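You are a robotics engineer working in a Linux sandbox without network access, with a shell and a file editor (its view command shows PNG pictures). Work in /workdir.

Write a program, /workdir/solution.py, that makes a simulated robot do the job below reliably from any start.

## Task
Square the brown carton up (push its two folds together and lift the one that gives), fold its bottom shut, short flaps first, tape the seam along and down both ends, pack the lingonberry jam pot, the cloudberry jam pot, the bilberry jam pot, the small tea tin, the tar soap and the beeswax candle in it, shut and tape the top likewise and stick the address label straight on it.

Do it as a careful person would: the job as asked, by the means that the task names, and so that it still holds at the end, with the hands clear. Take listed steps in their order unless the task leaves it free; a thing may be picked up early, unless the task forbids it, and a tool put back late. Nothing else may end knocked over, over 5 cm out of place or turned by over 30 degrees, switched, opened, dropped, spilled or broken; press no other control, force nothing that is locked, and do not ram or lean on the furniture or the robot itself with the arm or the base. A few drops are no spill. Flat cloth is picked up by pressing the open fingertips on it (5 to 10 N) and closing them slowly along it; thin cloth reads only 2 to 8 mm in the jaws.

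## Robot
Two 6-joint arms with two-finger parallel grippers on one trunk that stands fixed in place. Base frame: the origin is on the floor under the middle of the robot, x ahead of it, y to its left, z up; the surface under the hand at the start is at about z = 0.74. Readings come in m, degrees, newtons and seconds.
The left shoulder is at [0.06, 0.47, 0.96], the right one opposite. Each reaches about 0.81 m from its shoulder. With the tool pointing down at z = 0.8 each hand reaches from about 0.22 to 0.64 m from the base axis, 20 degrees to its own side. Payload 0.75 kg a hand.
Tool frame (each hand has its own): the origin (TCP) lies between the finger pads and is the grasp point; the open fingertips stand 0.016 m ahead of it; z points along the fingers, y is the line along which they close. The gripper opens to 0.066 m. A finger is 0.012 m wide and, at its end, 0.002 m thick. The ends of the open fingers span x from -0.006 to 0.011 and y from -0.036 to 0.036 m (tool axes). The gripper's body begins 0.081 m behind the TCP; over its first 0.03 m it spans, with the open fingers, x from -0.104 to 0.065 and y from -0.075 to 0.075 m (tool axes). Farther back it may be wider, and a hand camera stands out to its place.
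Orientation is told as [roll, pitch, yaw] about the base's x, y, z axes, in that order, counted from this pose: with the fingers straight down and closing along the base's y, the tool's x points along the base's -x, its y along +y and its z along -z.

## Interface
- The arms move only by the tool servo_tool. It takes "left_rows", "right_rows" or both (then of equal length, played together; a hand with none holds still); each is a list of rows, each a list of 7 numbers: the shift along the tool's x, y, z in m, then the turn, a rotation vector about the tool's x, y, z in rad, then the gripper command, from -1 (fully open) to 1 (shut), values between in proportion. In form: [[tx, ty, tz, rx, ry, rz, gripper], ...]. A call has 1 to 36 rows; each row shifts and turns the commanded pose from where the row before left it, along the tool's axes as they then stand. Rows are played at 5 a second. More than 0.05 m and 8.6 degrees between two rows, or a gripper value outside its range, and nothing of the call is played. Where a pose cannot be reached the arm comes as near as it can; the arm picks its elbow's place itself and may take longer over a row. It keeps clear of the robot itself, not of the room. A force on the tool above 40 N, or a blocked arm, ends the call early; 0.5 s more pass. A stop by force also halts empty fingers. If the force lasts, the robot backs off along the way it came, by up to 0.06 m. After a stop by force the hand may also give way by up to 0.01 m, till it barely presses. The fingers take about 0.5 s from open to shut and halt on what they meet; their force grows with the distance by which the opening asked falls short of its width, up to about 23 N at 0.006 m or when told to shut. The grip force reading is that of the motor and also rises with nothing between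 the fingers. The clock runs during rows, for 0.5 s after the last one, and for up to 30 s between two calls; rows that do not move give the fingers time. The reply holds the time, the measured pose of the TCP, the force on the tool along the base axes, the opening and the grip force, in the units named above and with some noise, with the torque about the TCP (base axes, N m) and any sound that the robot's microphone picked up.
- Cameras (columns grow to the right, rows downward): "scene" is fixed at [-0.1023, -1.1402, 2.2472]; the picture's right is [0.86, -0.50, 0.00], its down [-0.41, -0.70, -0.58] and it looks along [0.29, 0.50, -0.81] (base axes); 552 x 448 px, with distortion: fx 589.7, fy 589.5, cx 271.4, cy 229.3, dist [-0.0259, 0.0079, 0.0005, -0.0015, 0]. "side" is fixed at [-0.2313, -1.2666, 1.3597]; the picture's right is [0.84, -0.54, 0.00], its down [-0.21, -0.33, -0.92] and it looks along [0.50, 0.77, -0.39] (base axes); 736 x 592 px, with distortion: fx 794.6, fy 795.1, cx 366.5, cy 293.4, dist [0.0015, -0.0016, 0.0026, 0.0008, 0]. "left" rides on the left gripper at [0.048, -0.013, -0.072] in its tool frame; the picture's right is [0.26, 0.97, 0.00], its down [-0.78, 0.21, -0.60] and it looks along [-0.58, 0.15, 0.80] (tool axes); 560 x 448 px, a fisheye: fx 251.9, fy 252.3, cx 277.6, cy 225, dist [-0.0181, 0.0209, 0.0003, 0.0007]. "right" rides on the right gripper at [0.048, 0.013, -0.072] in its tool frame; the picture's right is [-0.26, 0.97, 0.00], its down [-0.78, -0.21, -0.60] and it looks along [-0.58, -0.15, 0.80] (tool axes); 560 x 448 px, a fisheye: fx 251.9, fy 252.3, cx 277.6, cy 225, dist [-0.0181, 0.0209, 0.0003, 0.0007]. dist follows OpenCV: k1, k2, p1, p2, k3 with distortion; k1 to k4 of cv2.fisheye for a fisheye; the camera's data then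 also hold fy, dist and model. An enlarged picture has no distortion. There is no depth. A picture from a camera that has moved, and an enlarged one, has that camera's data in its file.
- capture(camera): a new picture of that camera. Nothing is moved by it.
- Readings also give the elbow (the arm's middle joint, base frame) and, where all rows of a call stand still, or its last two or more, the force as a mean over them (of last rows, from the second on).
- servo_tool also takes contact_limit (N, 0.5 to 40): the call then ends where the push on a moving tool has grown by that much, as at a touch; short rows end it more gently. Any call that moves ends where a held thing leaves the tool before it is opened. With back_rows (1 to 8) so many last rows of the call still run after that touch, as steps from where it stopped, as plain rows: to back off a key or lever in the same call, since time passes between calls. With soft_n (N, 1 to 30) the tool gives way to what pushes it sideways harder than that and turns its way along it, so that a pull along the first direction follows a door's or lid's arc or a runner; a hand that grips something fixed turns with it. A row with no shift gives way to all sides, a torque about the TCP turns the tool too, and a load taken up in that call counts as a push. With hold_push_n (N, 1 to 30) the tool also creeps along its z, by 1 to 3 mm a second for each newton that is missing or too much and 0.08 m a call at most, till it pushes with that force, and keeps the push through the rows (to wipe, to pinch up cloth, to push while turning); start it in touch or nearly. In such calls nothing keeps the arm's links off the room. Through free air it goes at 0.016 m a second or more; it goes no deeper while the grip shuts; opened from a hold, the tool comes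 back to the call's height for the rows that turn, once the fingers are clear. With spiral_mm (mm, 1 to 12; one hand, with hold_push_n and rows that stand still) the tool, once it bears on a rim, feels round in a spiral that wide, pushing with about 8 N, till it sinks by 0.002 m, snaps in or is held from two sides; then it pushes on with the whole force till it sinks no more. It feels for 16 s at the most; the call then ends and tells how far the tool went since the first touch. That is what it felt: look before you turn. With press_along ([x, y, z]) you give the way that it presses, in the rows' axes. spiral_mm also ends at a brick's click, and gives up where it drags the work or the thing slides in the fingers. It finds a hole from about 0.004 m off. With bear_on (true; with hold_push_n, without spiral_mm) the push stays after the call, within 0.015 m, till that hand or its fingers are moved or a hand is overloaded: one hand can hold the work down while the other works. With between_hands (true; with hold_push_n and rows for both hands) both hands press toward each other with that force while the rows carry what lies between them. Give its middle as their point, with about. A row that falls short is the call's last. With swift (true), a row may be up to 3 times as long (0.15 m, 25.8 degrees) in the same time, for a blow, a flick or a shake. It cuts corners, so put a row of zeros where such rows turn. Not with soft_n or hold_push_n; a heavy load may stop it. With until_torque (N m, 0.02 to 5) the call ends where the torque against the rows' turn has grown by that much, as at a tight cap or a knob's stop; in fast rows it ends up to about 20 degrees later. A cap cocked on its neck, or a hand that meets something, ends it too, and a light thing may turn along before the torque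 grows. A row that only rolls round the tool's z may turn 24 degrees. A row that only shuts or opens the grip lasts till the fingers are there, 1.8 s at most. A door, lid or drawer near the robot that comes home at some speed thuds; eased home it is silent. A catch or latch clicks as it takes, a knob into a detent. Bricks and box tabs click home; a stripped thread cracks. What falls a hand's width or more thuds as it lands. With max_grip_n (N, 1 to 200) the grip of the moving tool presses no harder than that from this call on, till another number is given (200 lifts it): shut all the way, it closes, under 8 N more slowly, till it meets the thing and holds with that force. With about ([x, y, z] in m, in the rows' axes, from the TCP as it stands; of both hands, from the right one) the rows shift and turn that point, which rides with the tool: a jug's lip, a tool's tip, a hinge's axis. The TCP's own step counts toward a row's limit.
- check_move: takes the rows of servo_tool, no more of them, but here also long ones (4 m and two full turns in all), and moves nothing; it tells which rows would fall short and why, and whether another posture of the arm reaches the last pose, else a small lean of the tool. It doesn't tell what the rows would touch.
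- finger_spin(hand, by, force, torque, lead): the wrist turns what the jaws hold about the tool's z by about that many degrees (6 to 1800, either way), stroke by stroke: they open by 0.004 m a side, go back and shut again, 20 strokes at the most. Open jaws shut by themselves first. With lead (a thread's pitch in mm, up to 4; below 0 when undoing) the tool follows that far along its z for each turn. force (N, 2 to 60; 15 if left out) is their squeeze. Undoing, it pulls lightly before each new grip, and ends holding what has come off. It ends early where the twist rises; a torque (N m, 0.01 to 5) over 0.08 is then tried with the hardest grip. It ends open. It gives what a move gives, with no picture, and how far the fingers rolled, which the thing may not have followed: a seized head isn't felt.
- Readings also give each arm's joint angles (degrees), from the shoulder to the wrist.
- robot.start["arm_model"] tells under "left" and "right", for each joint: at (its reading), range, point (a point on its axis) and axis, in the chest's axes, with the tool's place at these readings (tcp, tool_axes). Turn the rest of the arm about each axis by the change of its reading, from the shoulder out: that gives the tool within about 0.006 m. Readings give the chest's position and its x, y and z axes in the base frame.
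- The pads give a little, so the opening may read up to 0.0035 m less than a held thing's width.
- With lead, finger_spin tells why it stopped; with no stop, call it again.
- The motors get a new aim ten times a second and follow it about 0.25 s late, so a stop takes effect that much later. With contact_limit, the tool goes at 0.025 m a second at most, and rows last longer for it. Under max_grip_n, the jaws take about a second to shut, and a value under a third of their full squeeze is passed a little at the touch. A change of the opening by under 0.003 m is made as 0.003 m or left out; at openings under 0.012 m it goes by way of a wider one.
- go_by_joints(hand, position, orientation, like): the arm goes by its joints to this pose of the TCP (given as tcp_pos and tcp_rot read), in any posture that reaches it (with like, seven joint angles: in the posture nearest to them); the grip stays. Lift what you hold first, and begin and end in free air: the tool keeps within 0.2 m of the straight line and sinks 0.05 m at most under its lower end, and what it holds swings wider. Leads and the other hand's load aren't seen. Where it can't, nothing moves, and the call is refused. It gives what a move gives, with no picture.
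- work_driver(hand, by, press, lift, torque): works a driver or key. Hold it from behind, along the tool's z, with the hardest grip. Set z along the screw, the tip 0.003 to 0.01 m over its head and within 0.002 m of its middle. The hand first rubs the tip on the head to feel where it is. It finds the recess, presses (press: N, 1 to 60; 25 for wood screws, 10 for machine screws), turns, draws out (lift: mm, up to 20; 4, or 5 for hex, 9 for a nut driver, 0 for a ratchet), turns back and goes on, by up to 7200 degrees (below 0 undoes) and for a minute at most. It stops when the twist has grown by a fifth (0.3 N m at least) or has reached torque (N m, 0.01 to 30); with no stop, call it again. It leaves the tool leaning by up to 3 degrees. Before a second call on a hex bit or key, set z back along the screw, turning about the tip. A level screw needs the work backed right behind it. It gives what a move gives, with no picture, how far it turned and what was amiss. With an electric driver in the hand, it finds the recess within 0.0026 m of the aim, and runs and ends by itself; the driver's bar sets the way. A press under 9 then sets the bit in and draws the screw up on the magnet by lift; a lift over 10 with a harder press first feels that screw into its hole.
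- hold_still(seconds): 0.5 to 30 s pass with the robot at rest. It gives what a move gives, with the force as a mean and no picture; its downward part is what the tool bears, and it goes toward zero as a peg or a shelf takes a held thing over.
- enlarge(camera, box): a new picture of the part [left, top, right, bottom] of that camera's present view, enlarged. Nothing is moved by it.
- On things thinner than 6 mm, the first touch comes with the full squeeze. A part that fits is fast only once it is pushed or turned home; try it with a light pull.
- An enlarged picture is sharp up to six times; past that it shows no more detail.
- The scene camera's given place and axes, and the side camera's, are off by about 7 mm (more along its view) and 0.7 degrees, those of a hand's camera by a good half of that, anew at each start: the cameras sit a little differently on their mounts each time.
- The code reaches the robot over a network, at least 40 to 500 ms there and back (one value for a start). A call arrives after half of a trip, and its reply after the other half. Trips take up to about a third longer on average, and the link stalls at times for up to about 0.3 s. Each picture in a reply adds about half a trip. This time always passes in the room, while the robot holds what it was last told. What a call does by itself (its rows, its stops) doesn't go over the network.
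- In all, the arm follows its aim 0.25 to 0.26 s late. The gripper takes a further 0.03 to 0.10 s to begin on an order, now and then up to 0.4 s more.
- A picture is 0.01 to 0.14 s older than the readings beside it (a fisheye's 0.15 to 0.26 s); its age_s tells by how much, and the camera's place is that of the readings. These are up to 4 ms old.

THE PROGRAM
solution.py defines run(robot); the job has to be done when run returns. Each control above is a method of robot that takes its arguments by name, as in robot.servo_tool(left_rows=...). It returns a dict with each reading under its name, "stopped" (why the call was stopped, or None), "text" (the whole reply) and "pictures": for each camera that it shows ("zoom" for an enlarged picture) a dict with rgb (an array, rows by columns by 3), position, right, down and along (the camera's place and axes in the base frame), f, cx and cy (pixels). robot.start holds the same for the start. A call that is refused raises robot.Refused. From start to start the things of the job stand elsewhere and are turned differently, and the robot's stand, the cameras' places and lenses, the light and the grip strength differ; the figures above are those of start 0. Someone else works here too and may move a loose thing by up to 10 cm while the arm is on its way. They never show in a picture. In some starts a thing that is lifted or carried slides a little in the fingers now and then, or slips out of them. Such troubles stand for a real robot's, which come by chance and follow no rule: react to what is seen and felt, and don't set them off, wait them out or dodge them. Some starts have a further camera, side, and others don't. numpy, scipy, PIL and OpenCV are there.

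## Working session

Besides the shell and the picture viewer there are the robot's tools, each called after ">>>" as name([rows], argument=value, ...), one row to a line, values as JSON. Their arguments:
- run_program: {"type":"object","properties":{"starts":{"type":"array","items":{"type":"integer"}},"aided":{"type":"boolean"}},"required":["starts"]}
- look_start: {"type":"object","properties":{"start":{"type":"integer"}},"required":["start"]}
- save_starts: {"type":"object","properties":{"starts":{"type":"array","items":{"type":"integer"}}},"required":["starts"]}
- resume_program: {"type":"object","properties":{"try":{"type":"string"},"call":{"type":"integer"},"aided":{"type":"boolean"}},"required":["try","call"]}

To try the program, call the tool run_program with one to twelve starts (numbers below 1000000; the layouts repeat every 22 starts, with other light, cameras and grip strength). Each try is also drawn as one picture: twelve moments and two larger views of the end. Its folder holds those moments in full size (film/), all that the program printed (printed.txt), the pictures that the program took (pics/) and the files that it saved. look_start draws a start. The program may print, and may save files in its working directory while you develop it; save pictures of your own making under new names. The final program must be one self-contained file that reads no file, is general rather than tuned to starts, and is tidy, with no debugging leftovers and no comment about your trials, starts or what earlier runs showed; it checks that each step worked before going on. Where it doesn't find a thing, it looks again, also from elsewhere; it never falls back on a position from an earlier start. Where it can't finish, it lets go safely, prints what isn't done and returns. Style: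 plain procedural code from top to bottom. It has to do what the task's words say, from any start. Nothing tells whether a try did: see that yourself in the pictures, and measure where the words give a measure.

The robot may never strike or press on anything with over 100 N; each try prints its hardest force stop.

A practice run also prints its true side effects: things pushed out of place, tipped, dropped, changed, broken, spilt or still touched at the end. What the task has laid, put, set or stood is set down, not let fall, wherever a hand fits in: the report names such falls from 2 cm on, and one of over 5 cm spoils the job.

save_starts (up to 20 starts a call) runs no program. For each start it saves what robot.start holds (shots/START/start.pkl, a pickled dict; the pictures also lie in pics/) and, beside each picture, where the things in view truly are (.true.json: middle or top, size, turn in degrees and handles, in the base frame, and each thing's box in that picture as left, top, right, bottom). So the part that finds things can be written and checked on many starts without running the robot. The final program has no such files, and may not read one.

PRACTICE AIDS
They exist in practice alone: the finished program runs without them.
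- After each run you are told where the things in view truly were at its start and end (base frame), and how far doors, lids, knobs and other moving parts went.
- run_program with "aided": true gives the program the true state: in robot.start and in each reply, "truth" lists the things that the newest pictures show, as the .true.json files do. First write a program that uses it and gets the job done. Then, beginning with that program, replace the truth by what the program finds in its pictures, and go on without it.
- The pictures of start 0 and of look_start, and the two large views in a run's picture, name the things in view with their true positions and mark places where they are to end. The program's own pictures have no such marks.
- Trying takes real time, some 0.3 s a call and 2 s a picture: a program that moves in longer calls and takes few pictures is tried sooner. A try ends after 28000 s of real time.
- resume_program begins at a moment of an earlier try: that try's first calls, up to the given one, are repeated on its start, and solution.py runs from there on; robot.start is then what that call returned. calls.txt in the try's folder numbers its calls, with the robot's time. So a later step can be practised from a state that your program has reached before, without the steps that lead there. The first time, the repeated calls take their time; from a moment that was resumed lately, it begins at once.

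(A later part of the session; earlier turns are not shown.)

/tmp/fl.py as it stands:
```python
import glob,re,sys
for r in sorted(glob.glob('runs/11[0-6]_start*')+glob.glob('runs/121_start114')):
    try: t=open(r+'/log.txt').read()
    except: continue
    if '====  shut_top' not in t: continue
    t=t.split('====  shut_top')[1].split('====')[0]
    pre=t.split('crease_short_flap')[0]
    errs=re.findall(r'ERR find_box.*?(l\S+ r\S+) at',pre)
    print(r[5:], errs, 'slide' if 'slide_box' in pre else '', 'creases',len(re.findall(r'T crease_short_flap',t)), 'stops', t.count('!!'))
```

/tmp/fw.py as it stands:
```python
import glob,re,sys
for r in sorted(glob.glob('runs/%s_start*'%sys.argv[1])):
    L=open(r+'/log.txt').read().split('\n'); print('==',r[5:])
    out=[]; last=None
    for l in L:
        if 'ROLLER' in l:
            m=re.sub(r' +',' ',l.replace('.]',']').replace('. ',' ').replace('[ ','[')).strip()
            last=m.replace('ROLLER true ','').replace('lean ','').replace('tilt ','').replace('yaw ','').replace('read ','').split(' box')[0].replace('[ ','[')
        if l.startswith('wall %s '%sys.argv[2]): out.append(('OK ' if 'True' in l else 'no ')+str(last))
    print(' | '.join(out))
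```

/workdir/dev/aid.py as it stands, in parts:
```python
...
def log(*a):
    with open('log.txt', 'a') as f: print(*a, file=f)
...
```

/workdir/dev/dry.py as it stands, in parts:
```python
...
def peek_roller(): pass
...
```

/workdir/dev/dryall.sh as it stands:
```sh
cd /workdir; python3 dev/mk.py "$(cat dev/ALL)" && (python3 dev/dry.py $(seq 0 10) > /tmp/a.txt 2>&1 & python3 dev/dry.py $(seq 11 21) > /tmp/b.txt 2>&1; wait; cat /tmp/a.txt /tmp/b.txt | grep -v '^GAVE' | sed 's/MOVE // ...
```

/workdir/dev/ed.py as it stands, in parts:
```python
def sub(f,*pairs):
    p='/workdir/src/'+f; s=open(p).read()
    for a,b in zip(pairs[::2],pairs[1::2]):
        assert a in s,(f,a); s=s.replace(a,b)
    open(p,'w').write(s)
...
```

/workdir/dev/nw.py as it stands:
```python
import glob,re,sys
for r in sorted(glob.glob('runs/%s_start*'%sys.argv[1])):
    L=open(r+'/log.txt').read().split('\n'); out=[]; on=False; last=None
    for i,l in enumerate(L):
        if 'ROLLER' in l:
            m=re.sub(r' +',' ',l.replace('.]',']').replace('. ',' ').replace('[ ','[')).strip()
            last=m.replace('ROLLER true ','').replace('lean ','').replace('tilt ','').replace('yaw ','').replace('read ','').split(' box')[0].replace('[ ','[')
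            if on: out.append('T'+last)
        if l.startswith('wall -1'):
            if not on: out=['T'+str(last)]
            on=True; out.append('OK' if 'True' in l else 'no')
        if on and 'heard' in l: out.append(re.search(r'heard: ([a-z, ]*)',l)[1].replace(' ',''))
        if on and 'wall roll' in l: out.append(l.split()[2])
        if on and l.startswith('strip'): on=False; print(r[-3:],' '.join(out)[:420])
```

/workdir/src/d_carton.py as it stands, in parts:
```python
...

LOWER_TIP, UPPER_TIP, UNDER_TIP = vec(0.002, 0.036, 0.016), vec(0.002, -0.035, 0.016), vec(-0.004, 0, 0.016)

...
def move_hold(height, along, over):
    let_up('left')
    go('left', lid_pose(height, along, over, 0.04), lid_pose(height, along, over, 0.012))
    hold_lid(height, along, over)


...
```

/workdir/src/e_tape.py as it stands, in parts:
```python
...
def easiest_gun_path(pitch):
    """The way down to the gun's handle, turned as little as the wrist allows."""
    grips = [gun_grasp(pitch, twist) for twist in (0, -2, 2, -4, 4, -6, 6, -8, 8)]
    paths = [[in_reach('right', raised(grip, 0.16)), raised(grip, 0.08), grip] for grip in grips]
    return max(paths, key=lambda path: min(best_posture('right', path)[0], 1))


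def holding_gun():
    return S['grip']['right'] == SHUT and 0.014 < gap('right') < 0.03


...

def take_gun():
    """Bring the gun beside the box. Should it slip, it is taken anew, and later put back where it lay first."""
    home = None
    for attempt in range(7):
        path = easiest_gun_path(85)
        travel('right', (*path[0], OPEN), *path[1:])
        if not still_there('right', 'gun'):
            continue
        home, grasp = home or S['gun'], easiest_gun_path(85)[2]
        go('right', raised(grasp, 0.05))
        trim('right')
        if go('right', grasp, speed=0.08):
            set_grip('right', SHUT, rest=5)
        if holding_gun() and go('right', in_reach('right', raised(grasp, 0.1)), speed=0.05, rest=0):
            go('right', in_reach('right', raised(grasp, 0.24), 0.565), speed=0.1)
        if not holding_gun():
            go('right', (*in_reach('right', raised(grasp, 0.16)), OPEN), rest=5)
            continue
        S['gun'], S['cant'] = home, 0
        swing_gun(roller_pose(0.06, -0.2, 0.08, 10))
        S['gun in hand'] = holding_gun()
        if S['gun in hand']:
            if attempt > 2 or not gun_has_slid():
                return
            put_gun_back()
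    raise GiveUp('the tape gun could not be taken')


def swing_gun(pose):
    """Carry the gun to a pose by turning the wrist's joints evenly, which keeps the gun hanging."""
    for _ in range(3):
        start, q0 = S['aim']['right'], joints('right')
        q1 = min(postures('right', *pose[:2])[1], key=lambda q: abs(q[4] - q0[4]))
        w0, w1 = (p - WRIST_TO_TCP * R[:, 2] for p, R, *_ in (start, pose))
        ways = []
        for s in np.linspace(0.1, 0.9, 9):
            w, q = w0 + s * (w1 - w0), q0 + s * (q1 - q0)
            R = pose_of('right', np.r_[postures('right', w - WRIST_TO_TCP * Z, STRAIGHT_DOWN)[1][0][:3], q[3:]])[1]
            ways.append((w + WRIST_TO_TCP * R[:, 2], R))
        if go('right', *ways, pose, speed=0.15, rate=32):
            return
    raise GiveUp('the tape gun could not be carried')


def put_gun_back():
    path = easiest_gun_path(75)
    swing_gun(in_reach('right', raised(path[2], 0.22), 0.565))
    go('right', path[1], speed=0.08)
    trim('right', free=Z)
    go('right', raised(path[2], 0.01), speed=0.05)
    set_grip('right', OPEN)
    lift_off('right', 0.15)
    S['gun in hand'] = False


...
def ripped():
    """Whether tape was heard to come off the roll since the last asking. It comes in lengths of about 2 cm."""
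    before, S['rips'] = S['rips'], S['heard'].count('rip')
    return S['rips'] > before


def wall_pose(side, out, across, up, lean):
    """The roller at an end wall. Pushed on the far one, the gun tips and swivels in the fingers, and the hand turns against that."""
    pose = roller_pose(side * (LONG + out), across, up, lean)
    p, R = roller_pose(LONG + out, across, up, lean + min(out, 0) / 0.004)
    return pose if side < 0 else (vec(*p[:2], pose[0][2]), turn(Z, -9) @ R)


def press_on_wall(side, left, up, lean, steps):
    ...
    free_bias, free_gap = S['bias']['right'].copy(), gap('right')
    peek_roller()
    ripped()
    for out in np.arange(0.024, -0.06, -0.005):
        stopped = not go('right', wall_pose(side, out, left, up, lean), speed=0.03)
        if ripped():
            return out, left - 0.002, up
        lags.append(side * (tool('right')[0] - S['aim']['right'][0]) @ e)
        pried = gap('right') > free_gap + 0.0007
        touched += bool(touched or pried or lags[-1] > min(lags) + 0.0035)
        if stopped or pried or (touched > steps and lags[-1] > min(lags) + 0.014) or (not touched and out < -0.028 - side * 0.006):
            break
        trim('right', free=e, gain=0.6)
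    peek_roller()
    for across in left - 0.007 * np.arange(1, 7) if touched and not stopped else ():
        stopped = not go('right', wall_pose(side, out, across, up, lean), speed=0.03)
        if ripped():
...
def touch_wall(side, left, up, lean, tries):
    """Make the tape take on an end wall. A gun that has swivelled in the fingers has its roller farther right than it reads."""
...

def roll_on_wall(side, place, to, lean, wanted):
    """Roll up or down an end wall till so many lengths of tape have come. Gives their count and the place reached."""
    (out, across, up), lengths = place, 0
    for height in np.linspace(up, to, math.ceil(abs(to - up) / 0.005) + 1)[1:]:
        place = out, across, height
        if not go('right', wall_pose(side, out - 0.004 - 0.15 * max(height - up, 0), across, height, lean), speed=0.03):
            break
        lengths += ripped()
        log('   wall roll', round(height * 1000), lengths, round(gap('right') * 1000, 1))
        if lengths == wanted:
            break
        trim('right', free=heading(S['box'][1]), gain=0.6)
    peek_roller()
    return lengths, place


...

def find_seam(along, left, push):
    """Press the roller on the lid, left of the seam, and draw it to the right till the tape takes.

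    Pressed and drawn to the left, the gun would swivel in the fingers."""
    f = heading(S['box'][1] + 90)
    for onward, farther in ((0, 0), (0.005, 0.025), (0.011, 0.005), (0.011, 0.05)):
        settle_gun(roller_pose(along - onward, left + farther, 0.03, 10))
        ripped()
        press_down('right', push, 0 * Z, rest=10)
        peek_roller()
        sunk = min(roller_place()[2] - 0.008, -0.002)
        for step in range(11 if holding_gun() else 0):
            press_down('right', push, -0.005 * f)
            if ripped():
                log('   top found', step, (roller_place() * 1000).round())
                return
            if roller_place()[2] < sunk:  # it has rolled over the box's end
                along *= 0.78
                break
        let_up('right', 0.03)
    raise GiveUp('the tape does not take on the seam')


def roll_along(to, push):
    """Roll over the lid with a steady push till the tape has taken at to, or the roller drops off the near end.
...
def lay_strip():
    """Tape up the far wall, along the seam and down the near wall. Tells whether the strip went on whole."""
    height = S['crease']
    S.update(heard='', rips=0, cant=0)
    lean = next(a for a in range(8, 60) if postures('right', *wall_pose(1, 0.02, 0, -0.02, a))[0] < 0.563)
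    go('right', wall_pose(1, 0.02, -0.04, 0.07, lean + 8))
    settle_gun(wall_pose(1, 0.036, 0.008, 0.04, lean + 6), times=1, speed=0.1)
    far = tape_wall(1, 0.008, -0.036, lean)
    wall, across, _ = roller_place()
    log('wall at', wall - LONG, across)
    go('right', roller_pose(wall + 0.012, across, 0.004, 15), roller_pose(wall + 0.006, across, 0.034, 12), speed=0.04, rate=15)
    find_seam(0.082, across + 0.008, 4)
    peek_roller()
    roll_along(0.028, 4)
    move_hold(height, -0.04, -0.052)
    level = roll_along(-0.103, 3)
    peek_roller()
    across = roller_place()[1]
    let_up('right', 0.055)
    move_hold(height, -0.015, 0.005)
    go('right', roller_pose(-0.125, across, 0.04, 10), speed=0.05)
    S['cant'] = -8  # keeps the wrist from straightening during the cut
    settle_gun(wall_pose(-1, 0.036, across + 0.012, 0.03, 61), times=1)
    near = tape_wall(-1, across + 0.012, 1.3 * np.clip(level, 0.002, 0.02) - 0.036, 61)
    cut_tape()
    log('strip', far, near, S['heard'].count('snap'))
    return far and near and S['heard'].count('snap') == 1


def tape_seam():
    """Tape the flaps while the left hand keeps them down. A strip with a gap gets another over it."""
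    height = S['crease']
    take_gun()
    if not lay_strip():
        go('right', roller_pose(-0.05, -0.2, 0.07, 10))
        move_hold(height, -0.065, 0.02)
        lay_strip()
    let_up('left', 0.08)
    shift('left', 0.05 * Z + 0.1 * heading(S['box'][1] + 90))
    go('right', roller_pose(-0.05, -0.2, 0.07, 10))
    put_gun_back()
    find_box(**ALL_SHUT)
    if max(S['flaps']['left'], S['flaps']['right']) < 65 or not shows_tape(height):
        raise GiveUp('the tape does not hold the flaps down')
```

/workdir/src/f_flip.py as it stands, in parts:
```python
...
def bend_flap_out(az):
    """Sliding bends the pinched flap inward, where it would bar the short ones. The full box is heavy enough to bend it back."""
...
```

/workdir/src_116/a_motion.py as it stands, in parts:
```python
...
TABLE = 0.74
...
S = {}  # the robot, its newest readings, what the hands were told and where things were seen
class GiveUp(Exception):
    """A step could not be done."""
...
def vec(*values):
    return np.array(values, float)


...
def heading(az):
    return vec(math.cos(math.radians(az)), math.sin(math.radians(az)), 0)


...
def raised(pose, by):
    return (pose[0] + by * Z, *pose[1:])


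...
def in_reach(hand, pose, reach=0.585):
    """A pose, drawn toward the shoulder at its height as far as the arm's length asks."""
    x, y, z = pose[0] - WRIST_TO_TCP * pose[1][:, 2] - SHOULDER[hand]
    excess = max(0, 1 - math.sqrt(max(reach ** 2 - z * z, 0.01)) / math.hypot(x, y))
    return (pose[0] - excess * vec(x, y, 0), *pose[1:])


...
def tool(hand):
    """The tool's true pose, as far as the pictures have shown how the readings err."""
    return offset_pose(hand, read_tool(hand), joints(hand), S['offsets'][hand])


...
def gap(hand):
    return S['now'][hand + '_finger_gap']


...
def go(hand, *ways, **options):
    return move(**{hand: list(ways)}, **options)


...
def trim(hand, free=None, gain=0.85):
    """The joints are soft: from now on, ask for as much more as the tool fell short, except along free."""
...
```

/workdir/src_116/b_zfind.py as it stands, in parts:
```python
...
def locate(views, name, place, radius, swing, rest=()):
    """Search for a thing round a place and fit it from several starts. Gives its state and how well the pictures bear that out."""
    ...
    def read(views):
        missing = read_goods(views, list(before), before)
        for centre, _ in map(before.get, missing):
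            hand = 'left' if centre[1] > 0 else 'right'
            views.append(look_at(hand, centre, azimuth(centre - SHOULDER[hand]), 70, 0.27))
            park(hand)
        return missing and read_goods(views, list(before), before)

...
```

View /tmp/m.png

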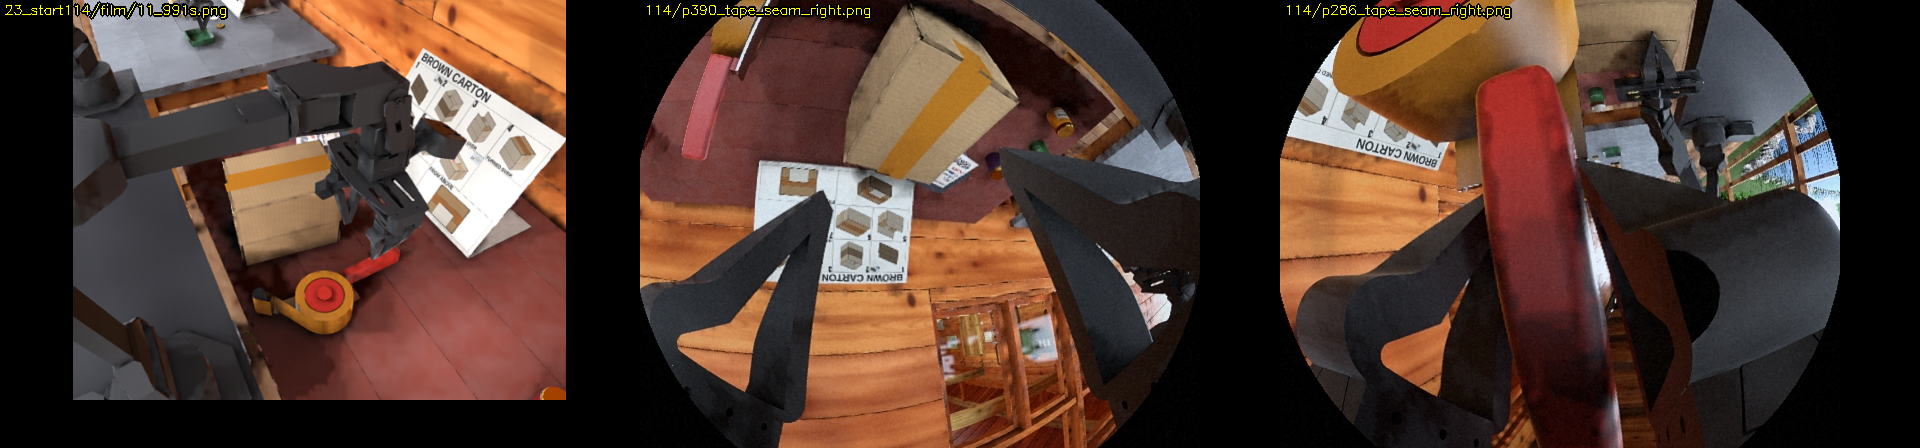

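```bash
cd /workdir && sed -e "s/l.startswith('wall -1')/l.startswith('wall 1')/; s/l.startswith('strip')/'top found' in l/" dev/nw.py > dev/fw.py; python3 dev/fw.py 123 | sed -E 's/ [0-9]+ [0-9]+ -?[0-9]+ \[/[/g' | cut -c1-300; sed -n '/^def find_near/,/^def [a-z_]*(/p' src/b_zfind.py; python3 /tmp/fl.py >/dev/null; sed -i "s/sorted(glob.*:/sorted(glob.glob('runs\/%s_start*'%sys.argv[1])):/" /tmp/fl.py; cp /tmp/fl.py dev/fl.py; python3 dev/fl.py 123
```

```text
110 T[120 -3 -33][94 12 -32] OK rip -40 T[121 0 -32][93 12 -32] -36 rip -31 -26 -22 -18 -13 -8 rip -4 T[119 -1 -3][85 12 -0] rip T[88 9 14][83 23 13]
110 T[122 -6 -39][108 9 -31] OK -40 -44 -48 -52 T[121 -17 -58][101 8 -49] -47 -42 -38 -33 -28 -23 -18 -14 -9 -4 T[117 -21 -12][94 12 -2] T[148 -9 -19][147 24 -10] rip T[121 -4 -14][110 16 -5] OK rip T[92 6 13][84 26 22]
110 T[122 -3 -30][119 7 -33] OK -40 -44 -48 -52 T[123 -6 -48][112 7 -50] rip -47 -42 -38 rip -33 T[123 -7 -39][106 7 -40] snap,rip T[83 2 13][86 18 12]
110 T[124 -7 -35][108 11 -30] OK -40 -44 rip -48 T[124 -13 -47][105 10 -41] -43 -38 -33 -28 -24 -19 -14 -9 -4 T[123 -22 -10][97 12 -2] T[157 -7 -19][148 23 -12] rip T[122 -4 -14][106 19 -6] OK rip T[100 5 12][85 30 17]
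114 T[120 -10 -30][118 3 -30] OK -40 -44 rip -48 T[122 -2 -45][113 6 -44] -43 rip -38 -33 -28 -24 rip -19 T[123 12 -20][104 10 -18] T[88 26 14][84 21 14] rip
119 T[147 -39 -43][144 -27 -41] no T[151 27 -40][148 39 -38] T[124 30 -35][108 40 -32] rip T[122 13 -37][102 11 -34] OK -40 -44 -48 -52 T[123 5 -49][99 1 -46] -47 -42 -38 rip -33 -28 -23 -18 -14 -9 rip -4 T[122 5 -6][93 2 -1] T[85 18 14][82 14 17] rip
119 T[124 -2 -29][111 11 -26] OK -40 -44 rip -48 T[124 -0 -47][107 10 -43] -43 -38 rip -33 -28 -24 -19 -14 rip -9 T[123 -5 -12][103 11 -8] rip T[85 12 13][82 25 16]
121 T[122 6 -28][113 9 -28] OK -40 rip -44 T[121 7 -38][108 8 -37] -39 -34 rip -29 -24 -19 -14 -9 rip -4 T[120 6 -7][99 11 -4] T[87 21 14][84 24 15] rip
121 T[123 2 -25][113 9 -27] OK -40 -44 -48 rip -52 T[123 -0 -48][103 11 -48] -47 -42 -38 rip -33 -28 -23 rip -18 T[122 -2 -19][100 10 -18] T[89 13 13][85 21 12] rip
121 T[122 -3 -31][111 10 -27] OK -40 -44 rip -48 T[122 -6 -48][106 9 -43] -43 -38 -33 rip -28 -24 -19 -14 rip -9 T[123 -5 -17][103 10 -11] rip T[91 12 12][85 26 17]
122 T[166 -43 -35][145 -21 -38] no T[166 18 -37][150 40 -40] T[122 21 -33][80 45 -31] T[119 -14 -31][72 11 -27] T[172 -14 -30][147 13 -32] no T[168 43 -34][144 70 -36] T[121 45 -31][80 74 -27] T[121 13 -32][74 37 -26] T[180 11 -28][152 40 -30] no T[173 -17 -28][146 13 -30] rip T[120 -12 -25][87 14 -
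122 T[123 -9 -33][101 10 -30] OK -40 rip -44 T[121 -10 -40][100 9 -35] -39 -34 rip -29 -24 -19 -14 -9 rip -4 T[121 -5 -5][93 11 -0] rip T[121 -9 -5][96 10 -4] T[86 26 13][64 46 15] rip
122 T[170 -42 -39][145 -26 -42] no T[171 23 -36][150 39 -39] T[120 26 -35][88 45 -30] rip T[120 16 -43][81 36 -37] OK -40 -44 -48 -52 T[122 6 -47][79 26 -40] -47 -42 -38 rip -33 -28 -23 rip -18 T[120 4 -17][77 29 -10] rip T[108 6 8][92 35 5] T[84 36 12][67 61 10] T[78 27 12][61 46 11] rip
122 T[122 -7 -30][106 10 -28] OK -40 -44 rip -48 T[122 -11 -47][105 6 -43] -43 rip -38 -33 -28 -24 -19 rip -14 T[122 -5 -15][101 12 -11] T[113 -1 7][93 15 8] T[84 29 12][68 46 13] rip
128 T[123 -4 -34][98 10 -33] OK -40 -44 rip -48 T[122 -9 -46][95 9 -44] -43 -38 rip -33 -28 -24 rip -19 T[119 -14 -20][92 11 -16] rip rip T[91 2 13][85 23 14]
128 T[124 6 -24][108 10 -25] OK -40 -44 -48 -52 T[123 1 -49][103 9 -50] rip -47 -42 -38 rip -33 T[123 -2 -40][98 8 -41] T[88 10 13][86 17 12] snap,rip
128 T[123 -3 -35][102 11 -29] OK -40 rip -44 T[123 -12 -47][99 9 -39] -39 -34 -29 -24 -19 -14 -9 -4 T[122 -16 -14][92 14 -5] T[157 -1 -26][145 23 -20] rip T[121 1 -16][101 19 -7] OK T[114 10 5][94 26 10] T[80 39 12][65 60 19] rip
129 T[122 12 -28][112 7 -28] OK -40 -44 rip -48 T[123 15 -45][105 10 -43] -43 -38 rip -33 -28 -24 -19 rip -14 T[122 12 -15][98 12 -11] T[88 29 14][83 24 16] rip
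129 T[123 -1 -26][110 9 -25] OK -40 -44 rip -48 T[123 -0 -46][104 12 -43] -43 -38 -33 rip -28 -24 -19 rip -14 T[122 -3 -19][101 11 -15] rip T[93 13 13][86 25 15]
129 T[123 -4 -36][105 11 -28] OK -40 rip -44 T[124 -5 -46][102 11 -37] -39 -34 rip -29 -24 -19 -14 rip -9 T[122 -7 -20][99 11 -10] rip T[95 7 12][85 26 20]
def find_near(hand, name, place, middle, views):
    """Make a thing out round its last place in these views, else with more of them from above."""
    for az, pitch in ((0, 90), (60, 65), (-60, 65), (None, None)):
        state, support = locate(views, name, place, 0.13, 35) if views else (None, 0)
        log('  ', name, state, round(support, 2))
        if support > 0.6:
            return place_of(state)
        if az is not None:
            views.append(look_at(hand, middle - 0.02 * X, az, pitch, 0.29))
    raise GiveUp(f'lost sight of the {name}')


def find_carton():
123_start110 ['l-0/-1 r1/-1', 'l0/-1 r2/-1'] slide creases 2 stops 0
123_start119 ['l-0/-1 r1/-1', 'l1/-1 r0/-1'] slide creases 2 stops 0
123_start121 ['l1/-1 r0/-1', 'l1/-1 r0/-1'] slide creases 2 stops 0
123_start122 ['l1/-1 r1/-1', 'l0/-1 r1/-1'] slide creases 2 stops 0
123_start128 ['l1/-1 r0/-1', 'l1/-1 r0/-1'] slide creases 2 stops 0
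123_start129 ['l-1/-1 r4/-1', 'l-1/-1 r2/-1'] slide creases 2 stops 0
```

```bash
cd /workdir && cat > /tmp/e3.py <<'EOF'
exec(open('/workdir/dev/ed.py').read())
s=open('src/e_tape.py').read()
a=s.index('def roll_on_wall('); b=s.index('def find_seam(')
s=s[:a]+'''def roll_on_wall(side, place, to, lean, enough=None):
    """Roll up or down an end wall, till enough lengths of tape have come. Gives the heights where they came and the place reached."""
    (out, across, up), taken = place, []
    for height in np.linspace(up, to, math.ceil(abs(to - up) / 0.005) + 1)[1:]:
        place = out, across, height
        if not go('right', wall_pose(side, out - 0.004 - 0.1 * max(height - up, 0), across, height, lean), speed=0.03):
            break
        taken += [height] * ripped()
        log('   wall roll', round(height * 1000), round(gap('right') * 1000, 1))
        if len(taken) == enough:
            break
        trim('right', free=heading(S['box'][1]), gain=0.6)
    peek_roller()
    return taken, place


def tape_wall(side, left, up, lean):
    """Lay a tail of the tape, about 5 cm long: up the far wall or down the near one. Tells whether the strip is whole so far."""
    place = touch_wall(side, left, up, lean, 7)
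    if not place:
        raise GiveUp('the tape does not take on an end wall')
    if side < 0:
        whole = 'snap' not in S['heard']
        taken, place = roll_on_wall(side, place, place[2] - 0.038, lean, enough=2)
        return whole and bool(taken or touch_wall(side, place[1] + 0.012, up - 0.02, lean, 2))
    _, place = roll_on_wall(side, place, -0.053, lean, enough=1)
    taken, place = roll_on_wall(side, place, -0.004, lean)
    return max(taken, default=-1) > -0.026 or bool(touch_wall(side, place[1] + 0.012, -0.014, lean, 2))


'''+s[b:]
open('src/e_tape.py','w').write(s)
sub('e_tape.py','free_gap + 0.0007','free_gap + 0.0012')
sub('e_tape.py','0.002, 0.02) - 0.036','0.002, 0.02) - 0.027')
sub('e_tape.py','roll_along(0.028, 4)','roll_along(0.032, 4)')
sub('e_tape.py',"tape_wall(1, 0.008, -0.036, lean)","tape_wall(1, 0.011, -0.034, lean)")
sub('e_tape.py',"wall_pose(1, 0.036, 0.008, 0.04, lean + 6)","wall_pose(1, 0.036, 0.011, 0.04, lean + 6)")
sub('e_tape.py',"    return far and near and S['heard'].count('snap') == 1","    return far and near")
sub('e_tape.py',"move_hold(height, -0.065, 0.02)","move_hold(height, HOLD, 0.02)")
s=open('src/d_carton.py').read(); print(s.count('-0.065')); s=s.replace('-0.065','HOLD')
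s=s.replace("LOWER_TIP, UPPER_TIP, UNDER_TIP =","HOLD = -0.036  # where along the seam the lid is held: clear of the gun, yet so that its push doesn't tip the box\nLOWER_TIP, UPPER_TIP, UNDER_TIP =")
open('src/d_carton.py','w').write(s)
sub('e_tape.py','''def take_gun():
    """Bring the gun beside the box. Should it slip, it is taken anew, and later put back where it lay first."""
    home = None
''','''def take_gun(home=None):
    """Bring the gun beside the box. Should it slip, it is taken anew, and later put back where it lay first."""
''')
sub('e_tape.py','''        S['gun in hand'] = holding_gun()
        if S['gun in hand']:
''','''        if S['gun in hand']:
''')
sub('e_tape.py','''        if go('right', *ways, pose, speed=0.15, rate=32):
            return
''','''        arrived = holding_gun() and go('right', *ways, pose, speed=0.15, rate=32)
        S['gun in hand'] = holding_gun()
        if not S['gun in hand']:
            S['gun'] = vec(*tool('right')[0][:2], TABLE) + 0.04 * X, S['gun'][1]
        if arrived or not S['gun in hand']:
            return
''')
sub('e_tape.py','''    path = easiest_gun_path(75)
    swing_gun(in_reach('right', raised(path[2], 0.22), 0.565))
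''','''    home, path = S['gun'], easiest_gun_path(75)
    swing_gun(in_reach('right', raised(path[2], 0.22), 0.565))
    if not S['gun in hand']:
        take_gun(home)
        return put_gun_back()
''')
sub('b_zfind.py',"locate(views, name, place, 0.13, 35) if views else (None, 0)","locate(views, name, place, 0.13, 180 if name == 'gun' else 35) if views else (None, 0)")
EOF
python3 /tmp/e3.py; sed -n '/^def locate/,/^def [a-z_]*(/p' src/b_*.py; sed -n '/^def fold_pose/,/^def lift_tube/p' src/d_carton.py; grep -n -B3 -A1 "^HOLD" src/d_carton.py
```

```text
5
def locate(views, name, place, radius, swing, rest=()):
    """Search for a thing round a place and fit it from several starts. Gives its state and how well the pictures bear that out."""
    step = min(0.01, radius / 6)
    rating, state = best_state(views, name, around(place[0], radius, step), place[1] + np.arange(-swing, swing + 1, 5), rest)
    starts = [best_state(views, name, around(state, 3 * step, step), [state[2] + turned], rest)[1] for turned in (-12, -6, 6, 12) if swing]
    fits = [(*found, evidence(views, name, found[0])) for found in (fit(views, {name: start})[name] for start in [state, *starts])]
    state, support, _ = max(fits, key=lambda f: f[2])
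    return fit(views, {name: state}, (2, 1.5))[name][0], min(support, 2 * rating)


def spot_lying(views, name, centre, upright):
def fold_pose(O, az, angle, squeeze):
    """The right fingers' sides on the free fold, with the side walls at an angle to the table."""
    ex = heading(az)
    R = pointing(az + 180, 90 + np.interp(angle, [12, 50, 70, 90, 125, 150], [-13, 4, 15, 38, 38, 25]))
    touch = vec(-0.009, 0, 0) - np.interp(angle, [55, 85], [0.02, 0]) * vec(0.32, 0, 1)
    return O + 0.106 * ex + 0.005 * Z + (0.15 - squeeze) * sloping(ex, angle) - R @ touch, R, OPEN


def fold_over():
    """Fold the walls well past square, so that they spring back to it."""
    O, az = S['carton']
    ex = heading(az)
    stop = tip_at(O - 0.116 * ex, pointing(az, 44))
    travel('left', raised(stop, 0.08), stop)
    stop = raised(stop, touch_down('left', stop))
    if O[1] > FOLDING_Y + 0.012:
        go('left', stop)
        stop = (stop[0] + (O[1] - FOLDING_Y + 0.01) * ex, *stop[1:])
        go('left', stop, speed=0.06)
        O = O + ((tip('left') - O) @ ex + 0.108) * ex
    go('left', raised(stop, -0.006))
    first = max(17, S['wall angle'] + 3)
    start = fold_pose(O, az, first, 0)
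    travel('right', (start[0] + 0.04 * ex + 0.08 * Z, *start[1:]), *[fold_pose(O, az, angle, 0) for angle in (first, 90, 135)])
    go('right', (start[0] + 0.03 * ex + 0.01 * Z, *start[1:]))
    trim('right')
    feel('right', start, -ex, -0.012, 0.04)
    O = O + ((tool('right')[0] - start[0]) @ ex - 0.002) * ex
    stop = tip('left')
    for angle in [a for a in (24, 32, 42, 52, 62, 72, 82) if a > first + 3]:
        spoke = sloping(ex, angle - 10)
        push = spoke @ S['now']['right_force']  # the fold sticks to the fingers, so a wrong radius is not fought
        trim('right', free=spoke if push > 8 else None, gain=0.7)
        S['bias']['right'][:3] += max(0, push - 13) / 1500 * spoke
        O, stop = O + ((tip('left') - stop) @ ex) * ex, tip('left')
        go('right', fold_pose(O, az, angle - 4, 0), fold_pose(O, az, angle, 0), speed=0.06)
    S['carton'], S['wall angle'], S['bias']['right'] = (O, az), 90, S['bias']['right'] * 0.3
    for squeeze in (0.0135, 0.011, 0.008, 0.004):  # pressed on the table, the carton stays without the left hand
        if go('right', fold_pose(O, az, 90, squeeze - 0.006), fold_pose(O, az, 94, squeeze), speed=0.06):
            break
    shift('left', 0.05 * Z - 0.03 * ex, 0.13 * Z - 0.09 * ex, 0.18 * Z - 0.16 * ex)
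    S['bias']['right'] = np.zeros(6)
    go('right', *[fold_pose(O, az, a, squeeze - 0.002) for a in range(95, 121, 5)],
       *[fold_pose(O, az, a, squeeze - 0.006) for a in (125, 130, 135, 138)], speed=0.06, rest=25)
    peek_carton()
    go('right', *[fold_pose(O, az, a, 0.002) for a in range(135, 80, -10)], speed=0.07, rest=0)
    shift('right', 0.02 * (Z + ex), 0.08 * (Z + ex))


def square_up():
    """Pop the carton open and fold it over till its walls rest about square."""
    for height in (0.0043, 0.0035, 0.0053, 0.0043, 0.0065, 0.002, 0.004):
        place_carton()
        pop_open(height)
        find_tube()
        if S['wall angle'] > 7:
            break
        park('left')
    else:
        raise GiveUp('the carton does not give')
    for _ in range(3):
        fold_over()
        find_tube()
        if S['wall angle'] > 72:
            return
    raise GiveUp('the carton does not stay square')


def lift_tube(c, box_az):
297-
298-# ---------------------------------------------------------------- shutting the flaps
299-
300:HOLD = -0.036  # where along the seam the lid is held: clear of the gun, yet so that its push doesn't tip the box
301-LOWER_TIP, UPPER_TIP, UNDER_TIP = vec(0.002, 0.036, 0.016), vec(0.002, -0.035, 0.016), vec(-0.004, 0, 0.016)
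```

```bash
cd /workdir
bash dev/dryall.sh 2>&1 | cut -c1-170 | grep -E "GAVE|Trace|gun|LOW" | head; PEEK=roller python3 dev/mk.py "$(cat dev/ALL)"
```

```text
(no output)
```

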